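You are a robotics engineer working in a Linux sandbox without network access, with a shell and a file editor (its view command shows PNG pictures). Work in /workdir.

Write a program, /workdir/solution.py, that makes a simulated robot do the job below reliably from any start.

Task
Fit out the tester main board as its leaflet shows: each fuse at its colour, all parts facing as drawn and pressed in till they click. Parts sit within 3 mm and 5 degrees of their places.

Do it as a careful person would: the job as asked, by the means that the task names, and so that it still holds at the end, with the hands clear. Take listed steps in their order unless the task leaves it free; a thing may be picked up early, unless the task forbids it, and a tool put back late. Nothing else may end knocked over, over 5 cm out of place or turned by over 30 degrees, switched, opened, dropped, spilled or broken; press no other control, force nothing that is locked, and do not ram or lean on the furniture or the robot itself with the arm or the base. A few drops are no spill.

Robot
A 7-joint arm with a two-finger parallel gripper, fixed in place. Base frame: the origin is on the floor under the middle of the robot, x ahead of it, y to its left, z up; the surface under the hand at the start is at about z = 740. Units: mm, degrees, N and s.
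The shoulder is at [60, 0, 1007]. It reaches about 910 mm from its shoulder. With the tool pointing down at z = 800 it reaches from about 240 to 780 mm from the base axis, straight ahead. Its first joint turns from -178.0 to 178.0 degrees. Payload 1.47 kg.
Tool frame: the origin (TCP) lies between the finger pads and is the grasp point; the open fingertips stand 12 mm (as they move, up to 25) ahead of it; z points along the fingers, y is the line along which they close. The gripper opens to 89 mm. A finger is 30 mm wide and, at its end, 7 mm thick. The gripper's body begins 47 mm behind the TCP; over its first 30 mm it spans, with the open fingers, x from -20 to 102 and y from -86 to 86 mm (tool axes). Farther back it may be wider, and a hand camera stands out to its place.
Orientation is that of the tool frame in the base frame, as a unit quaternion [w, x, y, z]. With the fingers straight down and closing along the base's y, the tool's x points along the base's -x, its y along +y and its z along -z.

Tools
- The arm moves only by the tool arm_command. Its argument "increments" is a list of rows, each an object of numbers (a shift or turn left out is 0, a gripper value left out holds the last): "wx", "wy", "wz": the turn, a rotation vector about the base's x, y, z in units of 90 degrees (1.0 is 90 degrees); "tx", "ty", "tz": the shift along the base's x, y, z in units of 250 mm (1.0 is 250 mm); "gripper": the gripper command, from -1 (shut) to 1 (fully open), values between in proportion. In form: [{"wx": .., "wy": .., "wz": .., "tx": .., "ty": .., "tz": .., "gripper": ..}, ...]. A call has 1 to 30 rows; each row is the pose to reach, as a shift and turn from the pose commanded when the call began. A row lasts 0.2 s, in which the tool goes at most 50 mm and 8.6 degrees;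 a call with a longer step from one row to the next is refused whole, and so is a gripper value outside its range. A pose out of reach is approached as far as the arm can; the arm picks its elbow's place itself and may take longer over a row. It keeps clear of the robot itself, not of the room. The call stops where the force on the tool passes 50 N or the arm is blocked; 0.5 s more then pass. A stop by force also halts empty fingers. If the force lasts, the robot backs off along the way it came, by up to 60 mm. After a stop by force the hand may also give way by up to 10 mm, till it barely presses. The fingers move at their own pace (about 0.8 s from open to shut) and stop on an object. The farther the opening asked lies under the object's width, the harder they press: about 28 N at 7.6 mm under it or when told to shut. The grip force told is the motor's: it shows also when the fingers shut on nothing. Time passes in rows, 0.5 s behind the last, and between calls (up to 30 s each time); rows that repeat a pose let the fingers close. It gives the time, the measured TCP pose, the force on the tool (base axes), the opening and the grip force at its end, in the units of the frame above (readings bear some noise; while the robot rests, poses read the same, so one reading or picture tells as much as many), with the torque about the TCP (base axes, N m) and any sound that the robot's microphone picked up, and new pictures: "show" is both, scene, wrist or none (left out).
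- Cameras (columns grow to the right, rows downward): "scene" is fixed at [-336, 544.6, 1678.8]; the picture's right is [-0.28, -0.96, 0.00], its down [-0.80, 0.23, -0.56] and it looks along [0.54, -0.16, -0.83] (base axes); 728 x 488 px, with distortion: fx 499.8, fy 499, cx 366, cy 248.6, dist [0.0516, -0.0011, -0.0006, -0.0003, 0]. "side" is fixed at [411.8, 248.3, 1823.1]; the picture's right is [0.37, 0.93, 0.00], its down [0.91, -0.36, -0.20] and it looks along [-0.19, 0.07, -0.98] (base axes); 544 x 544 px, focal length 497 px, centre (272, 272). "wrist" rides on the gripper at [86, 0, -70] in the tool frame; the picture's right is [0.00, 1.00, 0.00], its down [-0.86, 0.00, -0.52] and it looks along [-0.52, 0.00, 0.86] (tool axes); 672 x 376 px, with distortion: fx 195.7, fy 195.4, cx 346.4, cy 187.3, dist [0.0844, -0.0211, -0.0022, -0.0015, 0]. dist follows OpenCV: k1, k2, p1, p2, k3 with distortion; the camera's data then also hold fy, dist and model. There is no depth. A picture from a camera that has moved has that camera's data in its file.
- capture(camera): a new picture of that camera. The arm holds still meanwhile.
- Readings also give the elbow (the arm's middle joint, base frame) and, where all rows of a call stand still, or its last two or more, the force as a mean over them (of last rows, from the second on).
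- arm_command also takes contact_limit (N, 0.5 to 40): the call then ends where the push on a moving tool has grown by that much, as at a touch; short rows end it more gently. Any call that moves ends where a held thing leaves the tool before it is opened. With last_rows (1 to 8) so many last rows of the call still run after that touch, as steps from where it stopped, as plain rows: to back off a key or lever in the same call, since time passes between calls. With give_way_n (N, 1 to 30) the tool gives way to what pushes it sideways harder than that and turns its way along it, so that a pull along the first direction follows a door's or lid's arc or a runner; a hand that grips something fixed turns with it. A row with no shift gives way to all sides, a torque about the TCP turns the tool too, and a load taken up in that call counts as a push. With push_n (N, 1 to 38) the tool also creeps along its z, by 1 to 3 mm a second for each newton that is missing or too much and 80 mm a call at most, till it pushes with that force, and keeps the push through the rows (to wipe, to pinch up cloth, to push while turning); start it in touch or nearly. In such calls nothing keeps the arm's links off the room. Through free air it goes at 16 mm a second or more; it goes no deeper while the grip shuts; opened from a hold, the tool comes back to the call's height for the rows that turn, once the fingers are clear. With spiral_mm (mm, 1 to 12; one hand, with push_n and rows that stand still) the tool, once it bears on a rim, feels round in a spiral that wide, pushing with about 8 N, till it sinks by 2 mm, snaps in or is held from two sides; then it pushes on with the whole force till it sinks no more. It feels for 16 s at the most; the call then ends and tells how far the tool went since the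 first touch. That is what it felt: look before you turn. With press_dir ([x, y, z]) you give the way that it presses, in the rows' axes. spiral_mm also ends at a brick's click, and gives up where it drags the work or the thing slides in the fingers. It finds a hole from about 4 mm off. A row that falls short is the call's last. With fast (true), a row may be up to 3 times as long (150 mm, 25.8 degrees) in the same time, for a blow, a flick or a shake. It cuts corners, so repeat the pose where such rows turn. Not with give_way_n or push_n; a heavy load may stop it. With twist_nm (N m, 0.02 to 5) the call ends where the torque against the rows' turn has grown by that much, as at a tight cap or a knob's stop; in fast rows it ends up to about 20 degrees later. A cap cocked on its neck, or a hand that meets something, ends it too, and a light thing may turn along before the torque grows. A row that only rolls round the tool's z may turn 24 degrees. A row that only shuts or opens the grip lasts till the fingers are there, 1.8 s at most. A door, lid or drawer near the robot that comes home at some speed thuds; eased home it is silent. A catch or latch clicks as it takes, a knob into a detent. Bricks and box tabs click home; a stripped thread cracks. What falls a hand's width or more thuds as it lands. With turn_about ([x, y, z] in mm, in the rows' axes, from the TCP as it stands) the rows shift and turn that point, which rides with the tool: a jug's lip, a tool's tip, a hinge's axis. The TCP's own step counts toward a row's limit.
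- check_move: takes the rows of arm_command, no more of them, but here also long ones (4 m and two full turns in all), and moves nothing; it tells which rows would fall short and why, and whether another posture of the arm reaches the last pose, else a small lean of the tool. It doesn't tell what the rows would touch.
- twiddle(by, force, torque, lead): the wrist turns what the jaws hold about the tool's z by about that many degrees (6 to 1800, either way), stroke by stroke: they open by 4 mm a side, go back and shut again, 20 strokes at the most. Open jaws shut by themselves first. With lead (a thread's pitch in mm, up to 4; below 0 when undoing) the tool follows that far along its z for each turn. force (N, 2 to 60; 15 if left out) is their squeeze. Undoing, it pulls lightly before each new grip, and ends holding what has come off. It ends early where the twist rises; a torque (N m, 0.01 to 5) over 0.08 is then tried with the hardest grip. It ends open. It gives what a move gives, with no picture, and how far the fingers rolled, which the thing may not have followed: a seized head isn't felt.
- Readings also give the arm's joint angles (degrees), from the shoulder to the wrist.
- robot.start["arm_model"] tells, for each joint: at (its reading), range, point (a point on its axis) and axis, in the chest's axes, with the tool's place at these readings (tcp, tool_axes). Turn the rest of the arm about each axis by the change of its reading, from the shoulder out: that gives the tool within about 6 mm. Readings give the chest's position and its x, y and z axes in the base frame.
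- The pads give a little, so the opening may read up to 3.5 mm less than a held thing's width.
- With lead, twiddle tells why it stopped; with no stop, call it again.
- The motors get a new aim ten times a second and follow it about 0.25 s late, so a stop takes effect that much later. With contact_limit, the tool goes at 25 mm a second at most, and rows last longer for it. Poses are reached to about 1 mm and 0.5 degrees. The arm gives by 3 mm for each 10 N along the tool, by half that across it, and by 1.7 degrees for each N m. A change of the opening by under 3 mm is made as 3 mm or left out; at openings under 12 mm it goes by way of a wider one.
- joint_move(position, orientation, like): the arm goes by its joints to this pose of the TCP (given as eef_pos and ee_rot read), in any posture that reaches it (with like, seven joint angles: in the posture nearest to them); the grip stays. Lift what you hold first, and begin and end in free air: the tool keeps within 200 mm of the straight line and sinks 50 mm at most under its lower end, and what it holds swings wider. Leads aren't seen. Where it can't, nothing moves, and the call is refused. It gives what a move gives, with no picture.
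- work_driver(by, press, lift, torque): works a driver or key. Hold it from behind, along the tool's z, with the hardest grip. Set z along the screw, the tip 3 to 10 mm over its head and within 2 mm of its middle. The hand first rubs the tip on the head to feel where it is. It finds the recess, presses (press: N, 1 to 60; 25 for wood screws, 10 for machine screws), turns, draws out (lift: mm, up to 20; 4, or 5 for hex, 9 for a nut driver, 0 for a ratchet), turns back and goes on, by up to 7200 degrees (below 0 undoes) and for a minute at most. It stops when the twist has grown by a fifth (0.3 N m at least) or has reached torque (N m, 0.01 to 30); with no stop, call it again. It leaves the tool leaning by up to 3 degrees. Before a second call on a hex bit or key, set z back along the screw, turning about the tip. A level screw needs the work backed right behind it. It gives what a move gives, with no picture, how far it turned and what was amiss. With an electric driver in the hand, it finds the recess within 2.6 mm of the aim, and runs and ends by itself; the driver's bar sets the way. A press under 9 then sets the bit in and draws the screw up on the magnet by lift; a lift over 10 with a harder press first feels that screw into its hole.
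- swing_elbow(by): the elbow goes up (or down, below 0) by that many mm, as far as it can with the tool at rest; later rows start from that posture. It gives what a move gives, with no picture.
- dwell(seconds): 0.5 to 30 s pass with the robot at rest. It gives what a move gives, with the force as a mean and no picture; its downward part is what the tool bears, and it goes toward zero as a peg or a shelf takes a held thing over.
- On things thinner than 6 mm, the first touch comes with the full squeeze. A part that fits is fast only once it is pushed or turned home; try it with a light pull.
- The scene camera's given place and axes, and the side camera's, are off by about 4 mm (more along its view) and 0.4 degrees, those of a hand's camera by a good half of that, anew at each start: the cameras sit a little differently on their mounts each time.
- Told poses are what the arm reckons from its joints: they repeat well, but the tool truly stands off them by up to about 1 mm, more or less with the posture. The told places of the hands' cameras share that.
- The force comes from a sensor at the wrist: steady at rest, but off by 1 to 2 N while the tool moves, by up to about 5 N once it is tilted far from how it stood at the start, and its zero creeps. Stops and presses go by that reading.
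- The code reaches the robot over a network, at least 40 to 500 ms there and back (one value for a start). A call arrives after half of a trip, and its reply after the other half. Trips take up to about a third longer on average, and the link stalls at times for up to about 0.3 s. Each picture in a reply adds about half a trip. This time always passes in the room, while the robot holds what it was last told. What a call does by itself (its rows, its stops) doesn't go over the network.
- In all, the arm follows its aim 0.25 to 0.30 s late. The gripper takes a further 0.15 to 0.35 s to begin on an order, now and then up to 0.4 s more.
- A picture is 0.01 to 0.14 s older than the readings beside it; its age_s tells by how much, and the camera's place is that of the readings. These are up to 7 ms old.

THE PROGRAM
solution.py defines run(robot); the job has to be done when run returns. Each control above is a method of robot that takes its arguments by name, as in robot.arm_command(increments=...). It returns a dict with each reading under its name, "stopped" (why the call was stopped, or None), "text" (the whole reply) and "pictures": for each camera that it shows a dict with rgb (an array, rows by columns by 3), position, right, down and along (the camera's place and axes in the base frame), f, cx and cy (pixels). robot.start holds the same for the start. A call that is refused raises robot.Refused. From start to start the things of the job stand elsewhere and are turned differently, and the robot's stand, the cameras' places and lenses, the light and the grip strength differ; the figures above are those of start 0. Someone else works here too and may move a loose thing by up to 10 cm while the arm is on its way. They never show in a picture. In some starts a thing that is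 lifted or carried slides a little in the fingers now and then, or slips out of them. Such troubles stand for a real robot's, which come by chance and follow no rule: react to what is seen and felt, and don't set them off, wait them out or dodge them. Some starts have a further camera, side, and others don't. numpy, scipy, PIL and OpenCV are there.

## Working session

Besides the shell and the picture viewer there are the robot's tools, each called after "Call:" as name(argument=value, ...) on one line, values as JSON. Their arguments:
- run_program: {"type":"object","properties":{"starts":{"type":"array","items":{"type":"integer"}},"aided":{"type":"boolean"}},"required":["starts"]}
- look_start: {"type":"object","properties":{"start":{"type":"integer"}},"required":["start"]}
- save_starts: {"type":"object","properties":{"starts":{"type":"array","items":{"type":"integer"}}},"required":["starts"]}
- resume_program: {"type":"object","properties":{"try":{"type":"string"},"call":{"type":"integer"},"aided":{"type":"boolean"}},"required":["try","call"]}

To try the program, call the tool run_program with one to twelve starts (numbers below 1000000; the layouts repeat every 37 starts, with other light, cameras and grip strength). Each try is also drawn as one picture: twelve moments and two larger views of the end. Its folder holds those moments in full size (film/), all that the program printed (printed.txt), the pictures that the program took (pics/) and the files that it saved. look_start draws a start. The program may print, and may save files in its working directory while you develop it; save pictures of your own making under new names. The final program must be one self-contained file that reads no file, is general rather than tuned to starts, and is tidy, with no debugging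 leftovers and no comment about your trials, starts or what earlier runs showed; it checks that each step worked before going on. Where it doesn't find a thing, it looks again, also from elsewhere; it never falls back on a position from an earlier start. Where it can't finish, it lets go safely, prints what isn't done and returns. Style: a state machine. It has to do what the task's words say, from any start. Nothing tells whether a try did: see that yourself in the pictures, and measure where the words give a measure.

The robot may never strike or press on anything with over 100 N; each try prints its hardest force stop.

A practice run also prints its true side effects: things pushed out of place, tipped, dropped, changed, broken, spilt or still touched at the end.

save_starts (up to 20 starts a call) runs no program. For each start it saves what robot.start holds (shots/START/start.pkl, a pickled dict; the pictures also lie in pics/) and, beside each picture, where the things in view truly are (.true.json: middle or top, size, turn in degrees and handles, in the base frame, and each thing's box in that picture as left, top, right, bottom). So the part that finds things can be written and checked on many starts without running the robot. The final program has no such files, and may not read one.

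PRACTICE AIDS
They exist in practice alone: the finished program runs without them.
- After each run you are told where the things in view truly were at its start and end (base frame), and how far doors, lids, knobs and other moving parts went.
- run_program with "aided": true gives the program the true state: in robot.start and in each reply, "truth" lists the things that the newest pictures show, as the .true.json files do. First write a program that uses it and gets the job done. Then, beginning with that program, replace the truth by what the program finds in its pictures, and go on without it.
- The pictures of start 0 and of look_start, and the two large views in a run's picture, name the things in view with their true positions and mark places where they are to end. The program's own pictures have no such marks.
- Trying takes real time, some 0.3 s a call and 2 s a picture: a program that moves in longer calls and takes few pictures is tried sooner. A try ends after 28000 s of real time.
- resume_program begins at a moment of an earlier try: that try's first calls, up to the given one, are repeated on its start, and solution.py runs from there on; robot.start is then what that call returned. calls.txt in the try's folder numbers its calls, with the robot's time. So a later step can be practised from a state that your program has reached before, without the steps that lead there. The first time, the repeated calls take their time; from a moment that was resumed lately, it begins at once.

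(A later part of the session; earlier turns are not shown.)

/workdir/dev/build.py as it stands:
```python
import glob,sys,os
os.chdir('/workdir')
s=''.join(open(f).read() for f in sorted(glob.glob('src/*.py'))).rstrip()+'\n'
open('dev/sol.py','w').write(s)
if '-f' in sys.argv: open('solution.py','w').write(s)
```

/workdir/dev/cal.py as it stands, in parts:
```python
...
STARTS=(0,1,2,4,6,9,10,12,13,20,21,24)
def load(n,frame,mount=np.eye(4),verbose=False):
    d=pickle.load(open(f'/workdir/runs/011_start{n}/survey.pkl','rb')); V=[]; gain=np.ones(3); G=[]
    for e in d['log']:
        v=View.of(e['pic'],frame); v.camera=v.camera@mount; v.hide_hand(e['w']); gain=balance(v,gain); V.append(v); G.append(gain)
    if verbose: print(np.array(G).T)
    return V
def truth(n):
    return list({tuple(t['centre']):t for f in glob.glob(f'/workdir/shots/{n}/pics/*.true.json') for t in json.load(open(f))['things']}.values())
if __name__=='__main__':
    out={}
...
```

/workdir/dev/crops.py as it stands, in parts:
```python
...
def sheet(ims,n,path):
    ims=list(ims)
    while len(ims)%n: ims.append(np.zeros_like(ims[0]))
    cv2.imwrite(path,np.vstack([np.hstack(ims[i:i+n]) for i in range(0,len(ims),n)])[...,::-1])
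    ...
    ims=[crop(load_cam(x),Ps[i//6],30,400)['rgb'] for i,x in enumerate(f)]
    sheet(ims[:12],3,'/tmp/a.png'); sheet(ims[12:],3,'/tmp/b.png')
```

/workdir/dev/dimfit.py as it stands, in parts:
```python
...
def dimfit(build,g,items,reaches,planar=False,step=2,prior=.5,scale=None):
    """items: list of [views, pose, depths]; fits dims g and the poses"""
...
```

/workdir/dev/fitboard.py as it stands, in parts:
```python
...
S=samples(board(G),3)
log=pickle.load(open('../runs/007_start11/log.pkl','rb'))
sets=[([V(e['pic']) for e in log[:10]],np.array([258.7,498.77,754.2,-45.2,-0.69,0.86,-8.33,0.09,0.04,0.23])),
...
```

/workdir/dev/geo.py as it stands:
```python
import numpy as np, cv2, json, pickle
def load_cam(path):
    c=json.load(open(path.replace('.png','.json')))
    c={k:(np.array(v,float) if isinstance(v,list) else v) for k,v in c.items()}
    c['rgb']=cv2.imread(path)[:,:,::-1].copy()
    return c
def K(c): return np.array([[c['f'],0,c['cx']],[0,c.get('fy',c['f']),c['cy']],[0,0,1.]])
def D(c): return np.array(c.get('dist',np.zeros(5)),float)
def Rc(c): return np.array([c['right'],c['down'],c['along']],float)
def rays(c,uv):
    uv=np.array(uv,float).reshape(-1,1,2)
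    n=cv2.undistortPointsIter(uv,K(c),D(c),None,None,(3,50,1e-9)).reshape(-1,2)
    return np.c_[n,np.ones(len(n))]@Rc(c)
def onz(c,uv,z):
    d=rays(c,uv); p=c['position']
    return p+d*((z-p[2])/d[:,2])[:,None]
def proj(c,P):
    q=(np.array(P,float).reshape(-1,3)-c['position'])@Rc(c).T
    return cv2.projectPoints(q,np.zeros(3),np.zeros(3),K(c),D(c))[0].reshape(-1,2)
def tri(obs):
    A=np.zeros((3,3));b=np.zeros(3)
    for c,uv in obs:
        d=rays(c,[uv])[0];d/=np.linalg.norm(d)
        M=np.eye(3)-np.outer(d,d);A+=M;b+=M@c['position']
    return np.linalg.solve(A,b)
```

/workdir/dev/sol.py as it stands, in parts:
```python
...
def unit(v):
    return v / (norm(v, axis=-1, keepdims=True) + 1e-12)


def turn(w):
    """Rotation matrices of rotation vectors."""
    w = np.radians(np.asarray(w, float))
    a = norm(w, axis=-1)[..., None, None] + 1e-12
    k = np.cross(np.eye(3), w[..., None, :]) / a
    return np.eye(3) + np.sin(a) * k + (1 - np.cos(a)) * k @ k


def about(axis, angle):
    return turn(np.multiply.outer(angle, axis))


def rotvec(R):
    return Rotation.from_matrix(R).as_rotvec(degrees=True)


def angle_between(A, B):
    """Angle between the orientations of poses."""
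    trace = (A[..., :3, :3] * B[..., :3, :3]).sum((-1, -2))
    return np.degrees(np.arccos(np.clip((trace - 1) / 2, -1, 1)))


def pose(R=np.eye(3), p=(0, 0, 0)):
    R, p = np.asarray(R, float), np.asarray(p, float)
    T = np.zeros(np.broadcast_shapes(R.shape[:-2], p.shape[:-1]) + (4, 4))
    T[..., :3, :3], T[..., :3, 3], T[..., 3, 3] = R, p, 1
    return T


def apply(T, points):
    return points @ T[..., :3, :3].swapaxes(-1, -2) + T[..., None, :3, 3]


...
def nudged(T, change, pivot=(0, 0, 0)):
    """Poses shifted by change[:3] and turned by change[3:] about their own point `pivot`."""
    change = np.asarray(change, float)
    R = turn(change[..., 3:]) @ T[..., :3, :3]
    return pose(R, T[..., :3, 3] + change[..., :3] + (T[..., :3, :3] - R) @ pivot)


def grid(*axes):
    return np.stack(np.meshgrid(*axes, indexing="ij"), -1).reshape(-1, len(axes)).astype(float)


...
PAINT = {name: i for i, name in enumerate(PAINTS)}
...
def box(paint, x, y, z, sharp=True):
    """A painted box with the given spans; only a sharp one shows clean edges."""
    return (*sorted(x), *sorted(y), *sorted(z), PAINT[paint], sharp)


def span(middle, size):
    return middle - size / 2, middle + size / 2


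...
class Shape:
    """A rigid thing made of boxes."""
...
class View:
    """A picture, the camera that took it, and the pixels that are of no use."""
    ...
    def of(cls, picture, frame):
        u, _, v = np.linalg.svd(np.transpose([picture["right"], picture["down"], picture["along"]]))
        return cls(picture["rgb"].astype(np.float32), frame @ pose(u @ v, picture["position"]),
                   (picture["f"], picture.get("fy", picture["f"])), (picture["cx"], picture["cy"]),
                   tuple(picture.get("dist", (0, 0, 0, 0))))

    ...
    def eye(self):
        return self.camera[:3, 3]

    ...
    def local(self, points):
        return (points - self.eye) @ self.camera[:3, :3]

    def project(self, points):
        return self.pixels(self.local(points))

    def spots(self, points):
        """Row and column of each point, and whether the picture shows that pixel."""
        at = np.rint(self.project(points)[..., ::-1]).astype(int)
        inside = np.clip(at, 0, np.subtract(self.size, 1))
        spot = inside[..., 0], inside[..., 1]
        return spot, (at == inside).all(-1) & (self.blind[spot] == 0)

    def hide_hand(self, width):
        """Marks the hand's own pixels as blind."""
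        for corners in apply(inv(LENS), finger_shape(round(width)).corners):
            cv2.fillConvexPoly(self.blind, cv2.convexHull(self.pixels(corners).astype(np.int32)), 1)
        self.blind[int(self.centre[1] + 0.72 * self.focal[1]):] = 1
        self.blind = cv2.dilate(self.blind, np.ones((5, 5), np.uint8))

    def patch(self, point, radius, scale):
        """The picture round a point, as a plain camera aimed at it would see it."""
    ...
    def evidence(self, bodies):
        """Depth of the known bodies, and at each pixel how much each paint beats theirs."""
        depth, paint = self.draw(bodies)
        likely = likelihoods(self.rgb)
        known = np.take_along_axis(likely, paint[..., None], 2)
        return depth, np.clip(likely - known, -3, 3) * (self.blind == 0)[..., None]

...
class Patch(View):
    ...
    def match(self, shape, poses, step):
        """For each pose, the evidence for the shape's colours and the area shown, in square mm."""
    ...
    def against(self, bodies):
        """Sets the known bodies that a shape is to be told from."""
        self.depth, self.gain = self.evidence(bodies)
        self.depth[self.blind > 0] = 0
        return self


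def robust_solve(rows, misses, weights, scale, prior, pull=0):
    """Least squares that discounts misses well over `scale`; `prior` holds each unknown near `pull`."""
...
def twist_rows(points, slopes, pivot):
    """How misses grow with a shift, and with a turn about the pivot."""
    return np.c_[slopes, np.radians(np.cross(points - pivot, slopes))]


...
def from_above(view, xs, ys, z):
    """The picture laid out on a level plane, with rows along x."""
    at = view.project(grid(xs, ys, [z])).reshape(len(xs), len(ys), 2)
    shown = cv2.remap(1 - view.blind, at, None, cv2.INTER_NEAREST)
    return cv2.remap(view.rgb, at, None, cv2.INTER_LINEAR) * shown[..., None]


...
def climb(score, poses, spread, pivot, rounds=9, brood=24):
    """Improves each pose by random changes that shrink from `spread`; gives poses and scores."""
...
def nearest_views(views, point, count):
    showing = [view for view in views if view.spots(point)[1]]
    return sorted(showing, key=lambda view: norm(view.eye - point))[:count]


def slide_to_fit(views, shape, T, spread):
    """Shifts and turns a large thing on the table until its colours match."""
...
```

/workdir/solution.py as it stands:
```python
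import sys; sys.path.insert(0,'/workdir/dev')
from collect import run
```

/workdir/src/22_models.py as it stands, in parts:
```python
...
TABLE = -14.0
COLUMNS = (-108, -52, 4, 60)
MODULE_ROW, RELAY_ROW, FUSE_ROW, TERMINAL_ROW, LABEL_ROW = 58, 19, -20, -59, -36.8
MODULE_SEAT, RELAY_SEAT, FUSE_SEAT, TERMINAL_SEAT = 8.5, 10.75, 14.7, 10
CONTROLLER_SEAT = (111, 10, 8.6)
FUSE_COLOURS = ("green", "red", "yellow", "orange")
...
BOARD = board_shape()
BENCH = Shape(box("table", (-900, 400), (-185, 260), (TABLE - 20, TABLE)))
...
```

```bash
cd /workdir/dev; cat > t3.py <<'EOF'
from cal import *
from crops import sheet
C=pickle.load(open('cal.pkl','rb')); ims=[]
def show(p): return (255*(p.rgb.clip(0,255)/255)**.75).astype(np.uint8)
log=pickle.load(open('../runs/007_start11/log.pkl','rb'))
for e in log[17:22]:
    v=View.of(e['pic'],np.eye(4)); v.camera=v.camera@pose(p=(-.67,.64,-8.2)); ims.append(show(v.patch(np.array([-15,593,772.]),40,3.3)))
for n,P in ((4,(-188,-32,-6)),(13,(-20,-108,-3)),(0,(-350,152,-3))):
    B,m=C[n]; V=load(n,inv(B),m); P=np.array(P,float)
    ims+=[show(v.patch(P,40,3.3)) for v in nearest_views(V,P,{4:5,13:6,0:2}[n])]
sheet(ims,6,'/tmp/a.png')
EOF
python3 t3.py
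```

```text
(no output)
```

View /tmp/a.png

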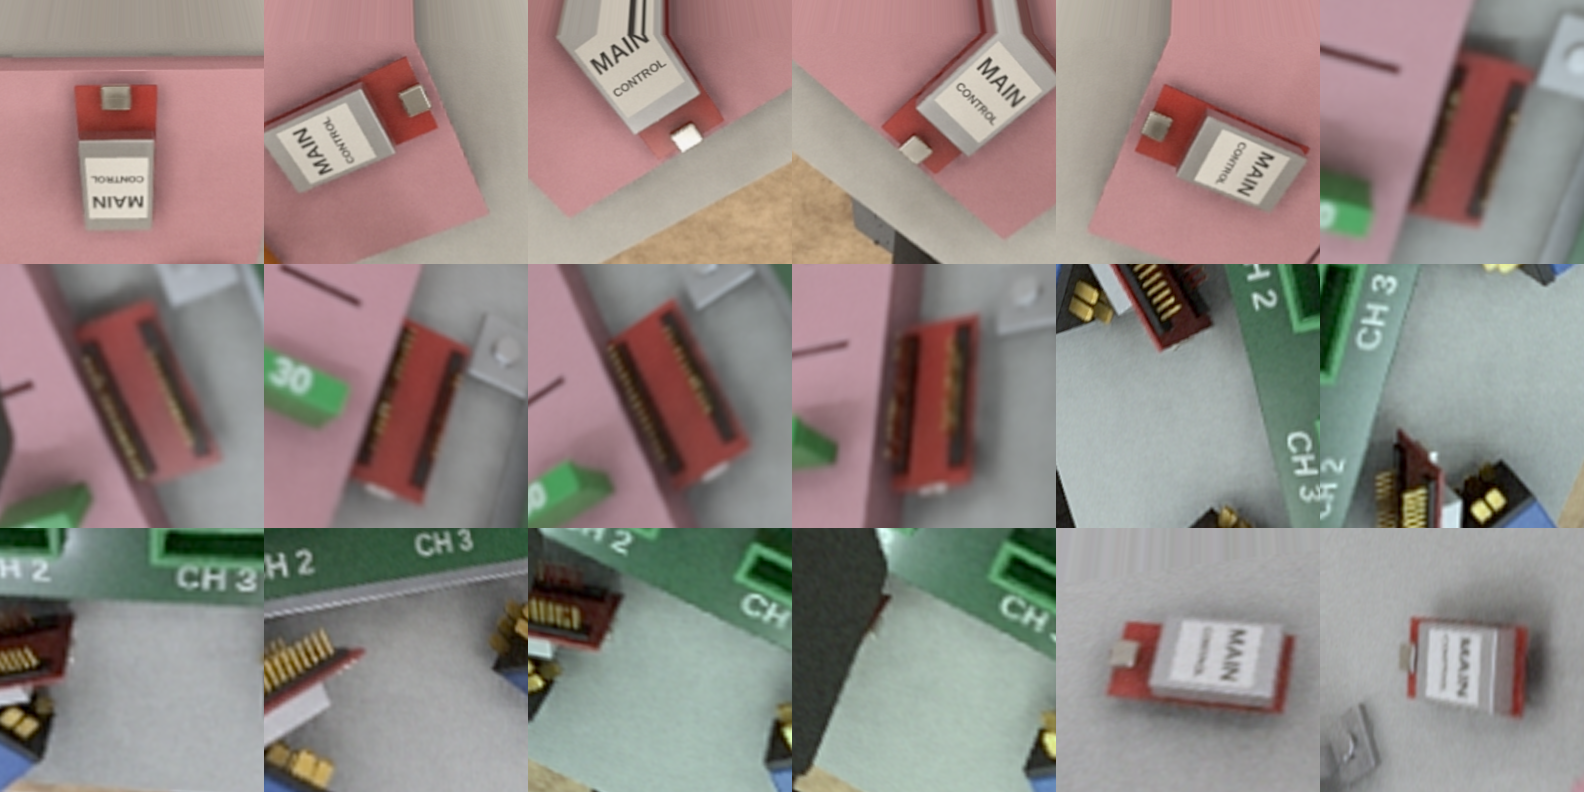

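```bash
cd /workdir; python3 - <<'EOF'
s=open('src/22_models.py').read()
s=s[:s.index('FOAMS =')]+'''LEAFLET = Shape(box("anything", span(0, 420), (0, 1), (-5, 297)))
LEAFLET_POSE = pose(about(X, -29.8), (0, 109.5, TABLE + 5))
FOAMS = ((Shape(box("pink", span(0, 116), span(0, 246), (TABLE, TABLE + 20))), (-255, -20, 0)),
         (Shape(box("pink", span(0, 116), span(0, 191), (TABLE, TABLE + 20))), (255, 8, 0)))

MODULE = Shape(
    box("purple", span(0, 32), span(0, 23.5), (2.5, 4.1)),
    *[box("fins", span(4.07 * (i - 3.5), 1.5), (-11.5, 2.5), (4.1, 21)) for i in range(8)],
    *[box("black", span(x, 6), span(7.1, 6), (4.1, 15), False) for x in (-8, 8)],
    *[box("metal", span(x, 5), span(7.1, 5), (15, 15.1), False) for x in (-8, 8)],
    *[box("black", span(0, width), span(y, 2.5), (0, 2.5), False) for y, width in ((-8, 21), (8, 13))],
    *[box("gold", span(0, width), span(y, 0.6), (-7, 0), False) for y, width in ((-8, 20), (8, 12))])
RELAY = Shape(
    box("blue", span(0, 27.4), span(0, 21.6), (4, 33.7)),
    box("black", span(0, 27.8), span(0, 22), (0, 4)),
    *[box("gold", span(x, 4.8), span(y, 1.2), (-8.1, 0))
      for x, y in ((-6.5, -6), (0, -6), (6.5, -6), (-3.25, 6), (3.25, 6))])
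TERMINAL = Shape(
    box("green", span(0, 30.8), span(0, 14.6), (0, 19.8)),
    box("green", span(0, 27.4), span(0, 5), (-8.2, 0)))
CONTROLLER = Shape(
    box("maroon", span(0, 24), span(0, 46), (2.5, 4.1)),
    box("metal", span(0, 22), (-9, 21), (4.1, 14)),
    box("metal", span(0, 8), (-24, -17), (4.1, 7)),
    *[box("black", span(x, 2.5), span(0, 40), (0, 2.5), False) for x in (-8.4, 8.4)],
    *[box("gold", span(x, 0.6), span(0, length), (-7, 0), False) for x, length in ((-8.4, 28), (8.4, 38))])


def fuse_shape(colour):
    return Shape(box(colour, span(0, 29), span(0, 6.5), (0, 18.3)),
                 box(colour, span(0, 29), span(0, 8.6), (18.3, 21.3)),
                 *[box("metal", span(x, 8.2), span(0, 1), (-12.6, 0)) for x in (-8, 8)])


class Kind:
    """A sort of part: its shape, the paint that gives it away, and the poses that it is to end in."""

    def __init__(self, name, shape, seats, reversible=False):
        self.name, self.shape, self.reversible = name, shape, reversible
        self.paint, self.seats = shape.paint[0], [pose(p=seat) for seat in seats]


STEPS = (
    [Kind("load module", MODULE, [(x, MODULE_ROW, MODULE_SEAT) for x in COLUMNS])],
    [Kind("relay", RELAY, [(x, RELAY_ROW, RELAY_SEAT) for x in COLUMNS])],
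    [Kind(f"{colour} fuse", fuse_shape(colour), [(x, FUSE_ROW, FUSE_SEAT)], True)
     for x, colour in zip(COLUMNS, FUSE_COLOURS)],
    [Kind("terminal block", TERMINAL, [(x, TERMINAL_ROW, TERMINAL_SEAT) for x in COLUMNS])],
    [Kind("controller", CONTROLLER, [CONTROLLER_SEAT])])
KINDS = [kind for step in STEPS for kind in step]

'''
open('src/22_models.py','w').write(s)
EOF
cat > src/34_parts.py <<'EOF'

# ---------------------------------------------------------------- finding the parts

HALF_TURN = pose(about(Z, 180))
FACES = about(np.array([X, X, X, X, Y, Y]), 1.0) if False else turn([0 * X, 90 * X, -90 * X, 180 * X, 90 * Y, -90 * Y])


class Part:
    """A part that has been seen: `fit` tells how well its colours match, `lead` how surely it faces so."""

    def __init__(self, kind, T, score=0.0, fit=0.0, lead=0.0):
        self.kind, self.pose, self.score, self.fit, self.lead = kind, T, score, fit, lead
        self.seat = None

    @property
    def shape(self):
        return self.kind.shape

    @property
    def middle(self):
        return apply(self.pose, self.shape.middle[None])[0]


def evidence_for(shape, patches, poses, step, floor=TABLE):
    """The evidence for poses, less a penalty for reaching under the floor, and the area shown."""
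    score, area = np.sum([patch.match(shape, poses, step) for patch in patches], axis=0) / len(patches)
    lowest = (poses[:, 2, :3] @ shape.corners.reshape(-1, 3).T).min(1) + poses[:, 2, 3]
    return score - 60 * np.maximum(floor - 1 - lowest, 0), area


def distinct(poses, scores, count, angle):
    """The best poses that differ from one another."""
    chosen = []
    for i in np.argsort(-scores)[:600]:
        if len(chosen) < count and np.all((angle_between(poses[chosen], poses[i]) > angle)
                                          | (norm(poses[chosen, :3, 3] - poses[i, :3, 3], axis=1) > 9)):
            chosen.append(i)
    return poses[chosen]


def align_edges(shape, patches, T, reaches=(3, 2, 2)):
    """Moves a pose till the shape's edges lie on the pictures'; also gives the share that then do."""
    for reach in reaches:
        found = [patch.edges(shape, T, 1.5, reach, patch.depth) for patch in patches]
        points, slopes, misses, weights = map(np.concatenate, zip(*found))
        rows = twist_rows(points, slopes, apply(T, shape.middle[None]))
        change = robust_solve(rows, misses, weights, reach / 3, np.array([3, 3, 3, 0.3, 0.3, 0.3]))
        T = nudged(T, change, shape.middle)
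    return T, weights @ np.exp(-(misses - rows @ change) ** 2) / (len(weights) + 10)


def judge(kind, patches, poses):
    """Refines each pose, and each one turned back to front, and gives the best as a part."""
    shape = kind.shape
    if not kind.reversible:
        poses = np.concatenate([poses, poses @ HALF_TURN])
    poses, scores = climb(lambda tries: evidence_for(shape, patches, tries, 2.5)[0], poses,
                          np.array([1.2, 1.2, 1.2, 4, 4, 4]), shape.middle, 6, 16)
    poses, edges = map(np.array, zip(*[align_edges(shape, patches, T) for T in distinct(poses, scores, 4, 15)]))
    scores, areas = evidence_for(shape, patches, poses, 1.2)
    scores = scores + EDGE_WORTH * edges * areas
    best = scores.argmax()
    apart = angle_between(poses, poses[best])
    if kind.reversible:
        apart = np.minimum(apart, angle_between(poses @ HALF_TURN, poses[best]))
    part = Part(kind, poses[best], scores[best], scores[best] / (areas[best] + 50), scores[best] - scores[apart > 30].max(initial=0))
    part.edges, part.area = edges[best], areas[best]
    return part


EDGE_WORTH = 1.5


def search(kind, patches, point):
    """The best fit of a kind of part near a point, however it may lie."""
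    shape, rng = kind.shape, np.random.default_rng(1)
    level = (about(Z, np.arange(0, 360, 12))[:, None] @ FACES).reshape(-1, 3, 3)
    R = np.concatenate([np.tile(level, (5, 1, 1)), Rotation.random(1800, random_state=1).as_matrix()])
    poses = pose(R, point + rng.normal(size=(len(R), 3)) * 3 - R @ shape.corners[0].mean(0))

    def score(tries):
        return evidence_for(shape, patches[:4], tries, 4.5)[0]

    poses, scores = climb(score, distinct(poses, score(poses), 40, 25), np.array([4, 4, 4, 12, 12, 12]), shape.middle, 7, 16)
    return judge(kind, patches, distinct(poses, scores, 4, 25))


class Scene:
    """What is known to stand on the bench."""

    def __init__(self, fixed):
        self.fixed, self.parts = fixed, []

    def bodies(self, without=None):
        return self.fixed + [(part.shape, part.pose) for part in self.parts if part is not without]

    def patches(self, views, point, without=None):
        """Cut-outs round a point from the nearest views that show it, each from another side."""
        chosen = []
        for view in nearest_views(views, point, 10):
            if len(chosen) < 6 and all(unit(view.eye - point) @ unit(other.eye - point) < 0.98 for other in chosen):
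                chosen.append(view)
        return [view.patch(point, 42, 1.5).against(self.bodies(without)) for view in chosen]

    def votes(self, views, points, paints):
        """How far the views agree that each point has each paint, where nothing known has it."""
        total, count = np.zeros((len(points), len(paints))), np.ones((len(points), 1))
        for view in views:
            spot, shown = view.spots(points)
            if shown.any():
                depth, gain = view.evidence(self.bodies())
                gain = cv2.GaussianBlur(np.maximum(gain[..., paints], 0), (0, 0), 2).reshape(*view.size, -1)
                weight = (shown & (view.local(points)[:, 2] < depth[spot])) * (200 / norm(points - view.eye, axis=1)) ** 2
                total += weight[:, None] * np.sqrt(gain[spot] / 3)
                count += weight[:, None]
        return total / count

    def missing(self, kind):
        return len(kind.seats) - sum(part.kind is kind for part in self.parts)

    def discover(self, views, low, high):
        """Adds the parts that the views show between two corners of the bench."""
        paints = sorted({kind.paint for kind in KINDS if self.missing(kind) > 0})
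        points = grid(np.arange(low[0], high[0], 5), np.arange(low[1], high[1], 5), np.arange(TABLE + 4, 36, 5))
        votes = self.votes(views, points, paints)
        while votes.max() > 0.25:
            i, j = np.unravel_index(votes.argmax(), votes.shape)
            vote = votes[i, j]
            patches = self.patches(views, points[i])
            votes[norm(points - points[i], axis=1) < 16, j] = 0
            if not patches or np.median([p.gain[60:67, 60:67, paints[j]].clip(0).mean() for p in patches]) < 0.3:
                continue
            alike = [PAINT["red"], PAINT["maroon"]] if paints[j] in (PAINT["red"], PAINT["maroon"]) else [paints[j]]
            part = max((search(kind, patches, points[i]) for kind in KINDS if kind.paint in alike), key=lambda part: part.score)
            part.vote = vote
            if part.fit > 0.5:
                self.parts.append(part)
                votes[(abs(apply(inv(part.pose), points) - part.shape.middle) < part.shape.size / 2 + 5).all(1)] = 0

EOF
sed -i 's/^FACES = .*/FACES = turn([0 * X, 90 * X, -90 * X, 180 * X, 90 * Y, -90 * Y])/' src/34_parts.py
cat > dev/det.py <<'EOF'
from cal import *
from crops import sheet
C=pickle.load(open('/workdir/dev/cal.pkl','rb'))
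def setup(n):
    B,m=C[n]; V=load(n,inv(B),m); fixed=[(BENCH,np.eye(4)),(BOARD,np.eye(4)),(LEAFLET,LEAFLET_POSE)]
    for S,p in FOAMS:
        T=slide_to_fit(V,S,pose(p=p),14); fixed.append((S,T))
    return B,V,Scene(fixed)
def overlay(p,shape,T,k=2):
    im=cv2.resize((255*(p.rgb.clip(0,255)/255)**.75).astype(np.uint8),None,fx=k,fy=k,interpolation=cv2.INTER_CUBIC)
    sh=shape.sharp.copy(); shape.sharp[:]=True; P=p.edges(shape,T,1.5,2,p.depth)[0]; shape.sharp[:]=sh
    for q in p.project(P): cv2.circle(im,tuple(np.round(((q+.5)*k-.5)*16).astype(int)),9,(255,0,255),-1,cv2.LINE_AA,4)
    return im
def compare(part,B,tr):
    T=B@part.pose; c=apply(T,part.shape.middle[None])[0]; key=part.kind.name.split()
    ts=[t for t in tr if all(k in t['name'] for k in key)]
    if not ts: return None
    t=min(ts,key=lambda t:norm(c-t['centre'])); yaw=np.degrees(np.arctan2(T[1,0],T[0,0])); tilt=np.degrees(np.arccos(T[2,2])); per=180 if part.kind.reversible else 360
    return t,c-t['centre'],(yaw-t['yaw']+per/2)%per-per/2,tilt-t['tilt'],T[2,0]
def report(sc,B,n,only_bad=False):
    tr=truth(n); used=[]
    for part in sc.parts:
        r=compare(part,B,tr); s=''; bad=False
        if r:
            t,d,dy,dt,xz=r; bad=norm(d)>2.5 or abs(dt)>5 or abs(dy)>5 and abs(xz)<.9; s=f"d {d.round(1)} yaw {dy:.0f} tilt {dt:.0f}/{t['tilt']} xz {xz:.1f}"+(' BAD' if bad else '')
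            if norm(d)<12: used.append(t)
        part.bad=bad
        if bad or not r or not only_bad: print(f' {n} {part.kind.name:14s} {part.middle.round().astype(int)} vote {getattr(part,"vote",0):.2f} fit {part.fit:.2f} e {part.edges:.2f} a {part.area:.0f} lead {part.lead:.0f}',s)
    for t in tr:
        if t not in used: print(f' {n} MISSED',t['name'],apply(inv(B),np.array([t['centre']]))[0].round(),t['tilt'])
if __name__=='__main__':
    for n in map(int,sys.argv[2:]):
        t=time.time(); B,V,sc=setup(n); t1=time.time(); sc.discover(V,(-420,-195),(405,215)); print(n,'time',round(t1-t,1),round(time.time()-t1,1))
        report(sc,B,n,sys.argv[1]=='b')
        pickle.dump([(KINDS.index(p.kind),p.pose,p.bad,p.fit) for p in sc.parts],open(f'/tmp/det{n}.pkl','wb'))
        ims=[]
        for part in sc.parts: ims+=[overlay(p,part.shape,part.pose)[26:226,26:226] for p in (sc.patches(V,part.middle,part)*2)[:2]]
        sheet(ims,8,f'/tmp/det{n}.png')
EOF
cd dev; python3 build.py; export OMP_NUM_THREADS=1 OPENBLAS_NUM_THREADS=1; python3 det.py a 4
```

```text
4 time 0.6 36.1
 4 relay          [-21  34  21] vote 0.92 fit 3.16 e 0.55 a 909 lead 1 d [-0.1 -0.2 -0.8] yaw -0 tilt 1/0 xz -0.0
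 4 terminal block [  19 -107   -6] vote 0.92 fit 2.93 e 0.50 a 879 lead 89 d [-0.3 -0.1 -1.3] yaw 0 tilt -1/77 xz 0.0
 4 terminal block [183  19  -6] vote 0.88 fit 3.26 e 0.51 a 823 lead 1 d [0.  0.7 0.4] yaw -1 tilt -1/90 xz 0.0
 4 terminal block [ -53 -126   -7] vote 0.88 fit 3.20 e 0.56 a 895 lead 0 d [-0.2  0.3 -0. ] yaw -0 tilt 1/90 xz -0.0
 4 terminal block [  21 -157   -8] vote 0.88 fit 2.99 e 0.44 a 905 lead 123 d [-0.9  0.5 -1. ] yaw 1 tilt -12/90 xz 0.0 BAD
 4 relay          [-165 -133   -3] vote 0.88 fit 2.89 e 0.55 a 974 lead 217 d [-1.2 -0.2 -0.5] yaw 1 tilt -0/90 xz 0.0
 4 load module    [171 -63   0] vote 0.86 fit 2.45 e 0.41 a 755 lead 167 d [ 0.1  0.8 -0.2] yaw -0 tilt -3/180 xz 0.0
 4 controller     [-183  -29   -6] vote 0.86 fit 2.23 e 0.36 a 1083 lead 199 
 4 green fuse     [-223  -52   10] vote 0.84 fit 2.09 e 0.50 a 430 lead 1006 d [-0.4  0.2 -1. ] yaw -0 tilt 1/0 xz -0.0
 4 orange fuse    [-287  -52   10] vote 0.84 fit 2.88 e 0.43 a 325 lead 1081 d [-0.8  0.2 -1.1] yaw -0 tilt 0/0 xz -0.0
 4 yellow fuse    [-153   61   -9] vote 0.84 fit 3.11 e 0.61 a 577 lead 243 d [-0.5  0.1  0.1] yaw 0 tilt 0/90 xz 0.0
 4 red fuse       [-356   41  -10] vote 0.77 fit 2.99 e 0.62 a 738 lead 560 d [-0.4 -0.4 -0.7] yaw 1 tilt -0/87 xz 0.0
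 4 red fuse       [-422  -42    2] vote 0.75 fit 1.59 e 0.22 a 453 lead 256 d [-105.7  -12.2   11.2] yaw -0 tilt 89/87 xz -0.1 BAD
 4 relay          [-351   79   -4] vote 0.75 fit 3.26 e 0.57 a 1299 lead 288 d [-0.8  0.5 -1.2] yaw -1 tilt 1/90 xz -0.0
 4 yellow fuse    [-420 -122    2] vote 0.73 fit 1.82 e 0.24 a 419 lead 97 d [-319.1   59.5   11.6] yaw 74 tilt 83/90 xz -0.0 BAD
 4 controller     [-183  -38   -5] vote 0.72 fit 0.89 e 0.43 a 1009 lead 79 
 4 relay          [-298  156   -3] vote 0.71 fit 3.02 e 0.49 a 1142 lead 221 d [-0.8  0.5 -0.9] yaw -0 tilt -0/90 xz -0.0
 4 load module    [301 142   1] vote 0.62 fit 1.76 e 0.44 a 906 lead 433 d [0.1 0.1 0.1] yaw -2 tilt 4/0 xz 0.1
 4 green fuse     [  3 -60   4] vote 0.57 fit 0.93 e 0.36 a 322 lead 28 d [ 153.7 -164.9   -7.8] yaw -2 tilt 6/0 xz 0.1 BAD
 4 terminal block [ 60 -58   3] vote 0.57 fit 0.57 e 0.36 a 492 lead 38 d [63.3  6.2  8. ] yaw 31 tilt 94/77 xz -0.1 BAD
 4 terminal block [-53 -58   3] vote 0.56 fit 0.68 e 0.36 a 493 lead 88 d [47.  48.4  9.7] yaw 75 tilt 77/90 xz 0.1 BAD
 4 terminal block [-107  -58    7] vote 0.53 fit 0.50 e 0.31 a 555 lead 8 d [ 8.7 86.9 13.5] yaw 78 tilt 82/90 xz -0.1 BAD
 4 controller     [-183  -33   -5] vote 0.47 fit 0.54 e 0.37 a 955 lead 190 
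 4 load module    [  85 -126    3] vote 0.41 fit 0.71 e 0.36 a 821 lead 116 d [2.  0.6 2.2] yaw 0 tilt 15/0 xz -0.1 BAD
 4 controller     [-24 135  17] vote 0.39 fit 1.55 e 0.14 a 497 lead 442 
 4 controller     [-55 152  51] vote 0.36 fit 1.85 e 0.30 a 270 lead 257 
 4 load module    [-181 -121   -5] vote 0.36 fit 0.63 e 0.10 a 336 lead 101 d [-182.7  192.    -5.7] yaw -55 tilt 86/0 xz -0.0 BAD
 4 load module    [349 112   6] vote 0.30 fit 0.91 e 0.33 a 926 lead 371 d [-4.8 -2.   5.2] yaw -16 tilt 29/0 xz 0.5 BAD
 4 green fuse     [132 134  21] vote 0.27 fit 1.58 e 0.04 a 132 lead 51 d [ 382.  -118.8    9.1] yaw -21 tilt 85/0 xz -0.5 BAD
```

```bash
cd /workdir/dev; export OMP_NUM_THREADS=1 OPENBLAS_NUM_THREADS=1; sed -i 's/(-420,-195),(405,215)/(-400,-195),(405,215)/' det.py; (python3 det.py b 0 1 2 4 6 9 > /tmp/o1 &  python3 det.py b 10 12 13 20 21 24 > /tmp/o2; wait); cat /tmp/o1 /tmp/o2 | grep -E "MISSED|time" | tr '\n' ';'; echo; cat /tmp/o1 /tmp/o2 | grep contr | sort -k1,1n -k9,9nr | awk '!s[$1]++' | cut -c1-90
```

```text
0 time 0.6 39.9;1 time 0.5 32.5;2 time 0.5 30.4;4 time 0.4 34.1;6 time 0.4 36.7; 6 MISSED green terminal block [84.  3. 14.] 0;9 time 0.4 36.9;10 time 0.7 35.4; 10 MISSED load module [184. 101.   6.] 116; 10 MISSED green terminal block [28. 83.  7.] 90;12 time 0.5 39.4;13 time 0.5 38.6;20 time 0.5 33.8;21 time 0.5 36.8;24 time 0.5 44.2;
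 0 controller     [-48 139  20] vote 0.37 fit 1.39 e 0.25 a 155 lead 23 
 1 controller     [-38 133  22] vote 0.40 fit 1.16 e 0.16 a 662 lead 83 
 2 controller     [-238  168    4] vote 0.60 fit 0.97 e 0.37 a 622 lead 241 
 4 controller     [-183  -29   -6] vote 0.86 fit 2.23 e 0.36 a 1083 lead 199 
 6 controller     [-128  128   13] vote 0.33 fit 2.48 e 0.20 a 547 lead 46 
 9 controller     [-319   23   -4] vote 0.75 fit 0.87 e 0.53 a 409 lead 16 
 10 controller     [-44 134  20] vote 0.42 fit 0.88 e 0.22 a 635 lead 85 
 12 controller     [-64  93   8] vote 0.82 fit 1.16 e 0.18 a 1039 lead 210 
 13 controller     [ -61 -109    4] vote 0.56 fit 1.10 e 0.36 a 667 lead 83 
 20 controller     [-41 133  22] vote 0.45 fit 1.05 e 0.14 a 658 lead 169 
 21 controller     [-308  114   -4] vote 0.61 fit 0.70 e 0.23 a 736 lead 114 
```

```bash
cd /workdir/dev; export OMP_NUM_THREADS=1 OPENBLAS_NUM_THREADS=1; cat > t4.py <<'EOF'
from det import *
from dimfit import dimfit
log=pickle.load(open('../runs/007_start11/log.pkl','rb'))
B=pose(about(Z,-45.14),(258.5,498.7,753.9)); m=nudged(np.eye(4),(-.67,.64,-8.2,.08,.05,.16)); V=[]
for e in log[10:22]:
    v=View.of(e['pic'],inv(B)); v.camera=v.camera@m; v.hide_hand(89); V.append(v)
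sc=Scene([(BENCH,np.eye(4)),(FOAMS[0][0],pose(p=FOAMS[0][1]))])
def build(g):
    return Shape(box("maroon", span(0, g['w']), span(0, g['d']), (2.5, 4.1)),box("metal", span(0, g['sw']), (g['s0'], g['s1']), (4.1, g['sh'])),box("metal", span(0, g['uw']), (g['u0'], g['u1']), (4.1, g['uh'])),box("white", span(0, g['lw']), (g['l0'], g['l1']), (g['sh'], g['sh']+.05)))
g=dict(w=24,d=46,sw=22,s0=-9,s1=21,sh=14,uw=8,u0=-24,u1=-17,uh=7,lw=18,l0=-4,l1=17)
P=np.array([-255,-107,14.]); pa=[v.patch(P,42,1.5).against(sc.bodies()) for v in V[7:]]
it=[[pa,pose(p=(-255,-107,6))]]
g=dimfit(build,g,it,(6,5,5,4,4,3,3,2,2,2),False,1,.05); print(it[0][1][:3,3],rotvec(it[0][1][:3,:3]))
ims=[overlay(p,build(g),it[0][1],k=2) for p in pa]
# face textures
def face(items,o,u,v,w,h,n,s=6):
    acc=0;cnt=0
    for T,Vs in items:
        for vw in Vs:
            c=apply(T,np.array([o]))[0]; d=vw.eye-c; cs=unit(d)@(T[:3,:3]@n)
            if cs<.55 or norm(d)>230 or not vw.spots(c)[1]: continue
            G=grid(np.arange(h/2,-h/2,-1/s),np.arange(-w/2,w/2,1/s)); Pp=apply(T,np.array(o)+G[:,:1]*v+G[:,1:]*u); at=vw.project(Pp).reshape(int(h*s),-1,2)
            acc=acc+cv2.remap(vw.rgb,at,None,cv2.INTER_CUBIC); cnt+=1
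    im=(255*((acc/max(cnt,1)+np.zeros((int(h*s),int(w*s),3))).clip(0,255)/255)**.75).astype(np.uint8); cv2.putText(im,str(cnt),(3,14),0,.5,(255,0,255))
    for x in range(-20,21,5): 
        for y in range(-20,21,5): cv2.circle(im,(int((x+w/2)*s),int((y+h/2)*s)),1,(255,0,255),-1)
    return im
I={}
for n in STARTS:
    Bn,mn=C[n]; Vn=load(n,inv(Bn),mn)
    for v in Vn: v.rgb=v.rgb.astype(np.float16).astype(np.float32)
    tr=truth(n)
    for k,T,bad,fit in pickle.load(open(f'/tmp/det{n}.pkl','rb')):
        if not bad and fit>1.3 and k in (0,1,6):
            P=apply(T,KINDS[k].shape.middle[None])[0]; pa=[v.patch(P,30,2) for v in nearest_views(Vn,P,6)]
            I.setdefault(k,[]).append((T,pa))
pickle.dump(I,open('/tmp/items.pkl','wb'))
def dark(T,pa):
    a=[face([(T@H,pa)],(0,-7.3,10),X,Z,26,16,-Y).astype(float)[20:,:,1] for H in (np.eye(4),HALF_TURN)]
    return [(x.std() if x.mean()>20 else 0) for x in a]
J=[]
for T,pa in I[6]:
    a,b=dark(T,pa)
    if max(a,b)>14: J.append((T if a>b else T@HALF_TURN,pa))
ims+=[face(J,(0,-7.3,10),X,Z,42,42,-Y),face(I[6],(0,0,19.8),X,Y,42,42,Z),face(I[1],(0,0,33.7),X,Y,42,42,Z),face(I[0],(0,0,21),X,Y,42,42,Z),face(I[0],(0,0,0),X,Y,42,42,-Z),face(I[0],(0,-11.5,7),X,Z,42,42,-Y),face(I[0],(16,0,7),Y,Z,42,42,X)]
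sheet(ims,6,'/tmp/a.png')
EOF
python3 t4.py
```

```text
{'w': 24.71, 'd': 45.3, 'sw': 20.16, 's0': -9.37, 's1': 23.02, 'sh': 9.74, 'uw': 8.76, 'u0': -23.74, 'u1': -14.15, 'uh': 4.63, 'lw': 20.05, 'l0': -2.43, 'l1': 20.47} inl 0.8 2011
[-254.73 -108.95    7.47] [-1.05 -1.27 -0.35]
```

View /tmp/a.png

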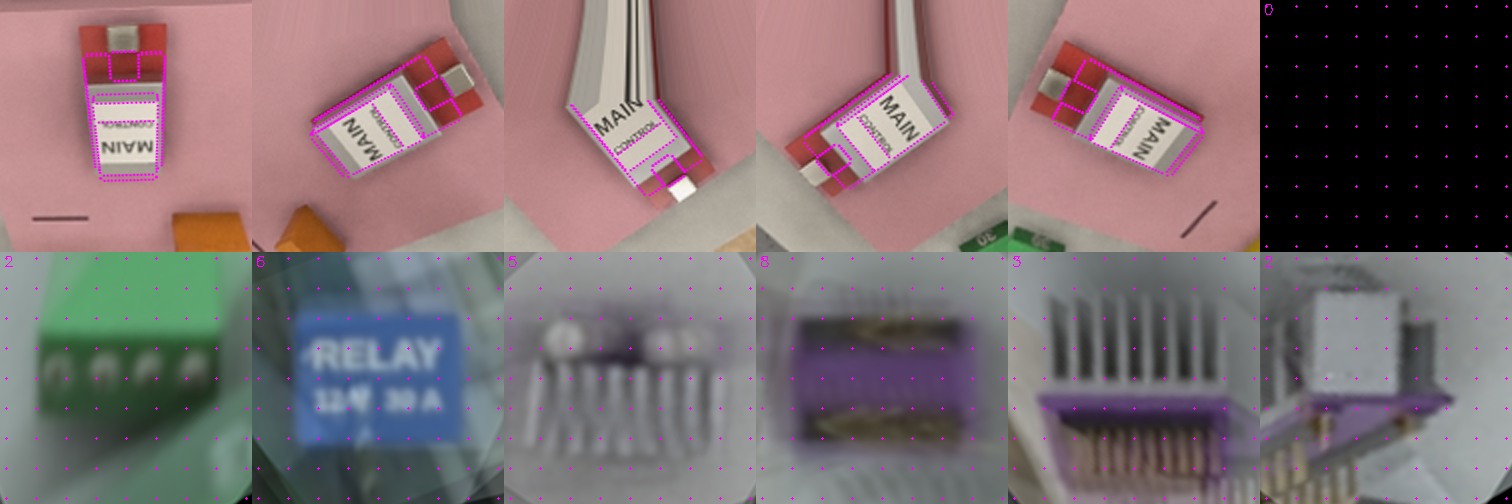

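```bash
cd /workdir/dev; export OMP_NUM_THREADS=1 OPENBLAS_NUM_THREADS=1; cat > t5.py <<'EOF'
from det import *
log=pickle.load(open('../runs/007_start11/log.pkl','rb'))
B=pose(about(Z,-45.14),(258.5,498.7,753.9)); m=nudged(np.eye(4),(-.67,.64,-8.2,.08,.05,.16)); V=[]
for e in log[17:22]:
    v=View.of(e['pic'],inv(B)); v.camera=v.camera@m; v.hide_hand(89); V.append(v)
ims=[]
for z in (8,10,12,14,16,18,20,22):
    A=np.array([from_above(v,np.arange(-275,-235,.2),np.arange(-80,-152,-.2),z) for v in V]); A[A.sum(-1)==0]=np.nan
    im=np.nan_to_num(np.nanmean(A,0)).transpose(1,0,2).clip(0,255).astype(np.uint8).copy(); cv2.putText(im,str(z),(3,14),0,.5,(0,0,255))
    for x in range(0,200,25):
        for y in range(0,360,25): cv2.circle(im,(x,y),1,(0,0,255),-1)
    ims.append(im)
top=np.hstack(ims)
I=pickle.load(open('/tmp/items.pkl','rb')); ims=[]
for T,pa in I[6][:32]:
    p=pa[0]; ims.append(cv2.resize((255*(p.rgb.clip(0,255)/255)**.75).astype(np.uint8)[15:-15,15:-15],(100,100)))
ims+=[ims[0]*0]*(32-len(ims))
cv2.imwrite('/tmp/a.png',np.vstack([top,np.hstack(ims[:16]),np.hstack(ims[16:])])[...,::-1])
EOF
python3 t5.py 2>/dev/null
```

```text
(no output)
```

View /tmp/a.png

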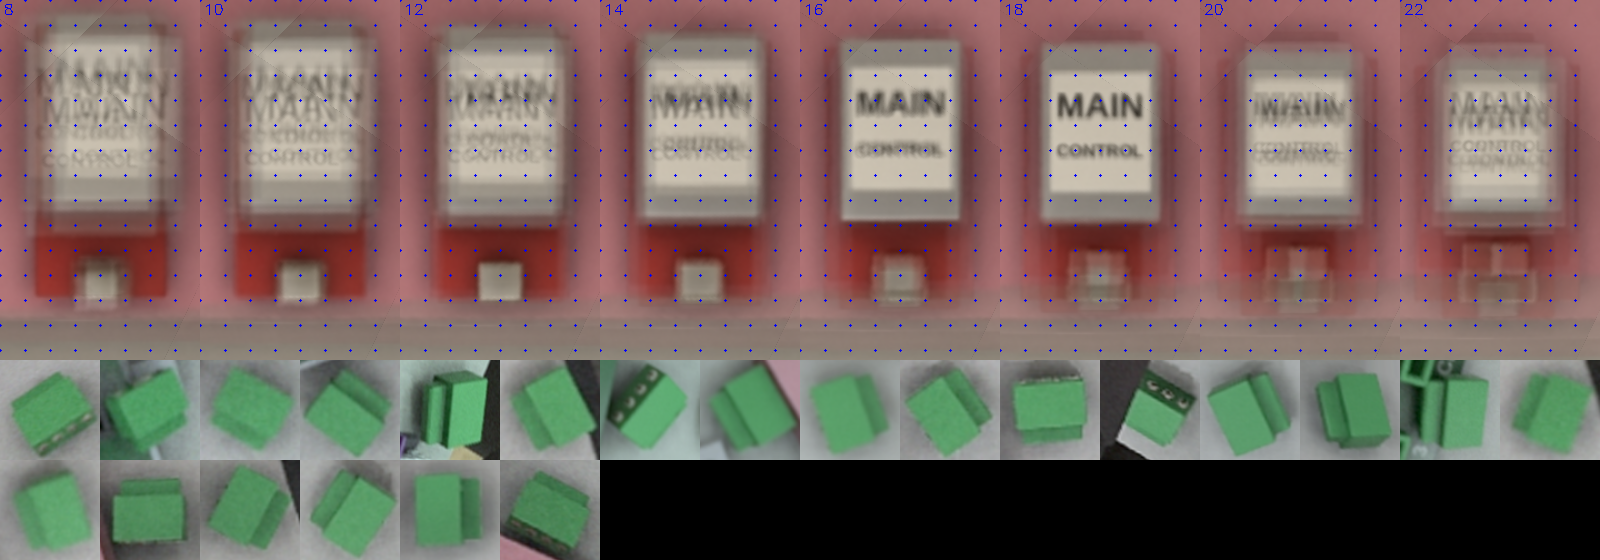

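```bash
cd /workdir/dev; export OMP_NUM_THREADS=1 OPENBLAS_NUM_THREADS=1; cat > t6.py <<'EOF'
from det import *
ims=[]; ups={1:[],6:[],0:[]}
for n in STARTS:
    B,m=C[n]; tr=truth(n); V=None
    for k,T,bad,fit in pickle.load(open(f'/tmp/det{n}.pkl','rb')):
        if k not in ups: continue
        p=Part(KINDS[k],T); t,d,dy,dt,xz=compare(p,B,tr)
        if norm(d)>3 or abs(dt)>15: continue
        if abs(dy)>150: T=T@HALF_TURN
        ups[k].append(['+x','-x','+y','-y','+z','-z'][abs(T[2,:3]).argmax()*2+int(T[2,abs(T[2,:3]).argmax()]<0)])
        if k==6 and T[2,1]<.7:
            V=V or load(n,inv(B),m); c=p.middle
            best=sorted([v for v in nearest_views(V,c,8)],key=lambda v:unit(v.eye-c)@T[:3,1])[:2]
            for v in best:
                q=v.patch(c,28,3.5); im=(255*(q.rgb.clip(0,255)/255)**.75).astype(np.uint8); cv2.putText(im,f'{n} {-unit(v.eye-c)@T[:3,1]:.2f}',(3,14),0,.5,(255,0,255)); ims.append(im)
import collections
for k in ups: print(k,collections.Counter(ups[k]))
sheet(ims[:32],8,'/tmp/a.png')
EOF
python3 t6.py
```

```text
1 Counter({'+y': 40, '+x': 3, '+z': 2})
6 Counter({'+y': 40, '+z': 1})
0 Counter({'+z': 15, '-z': 3, '+y': 3, '-x': 1, '+x': 1})
```

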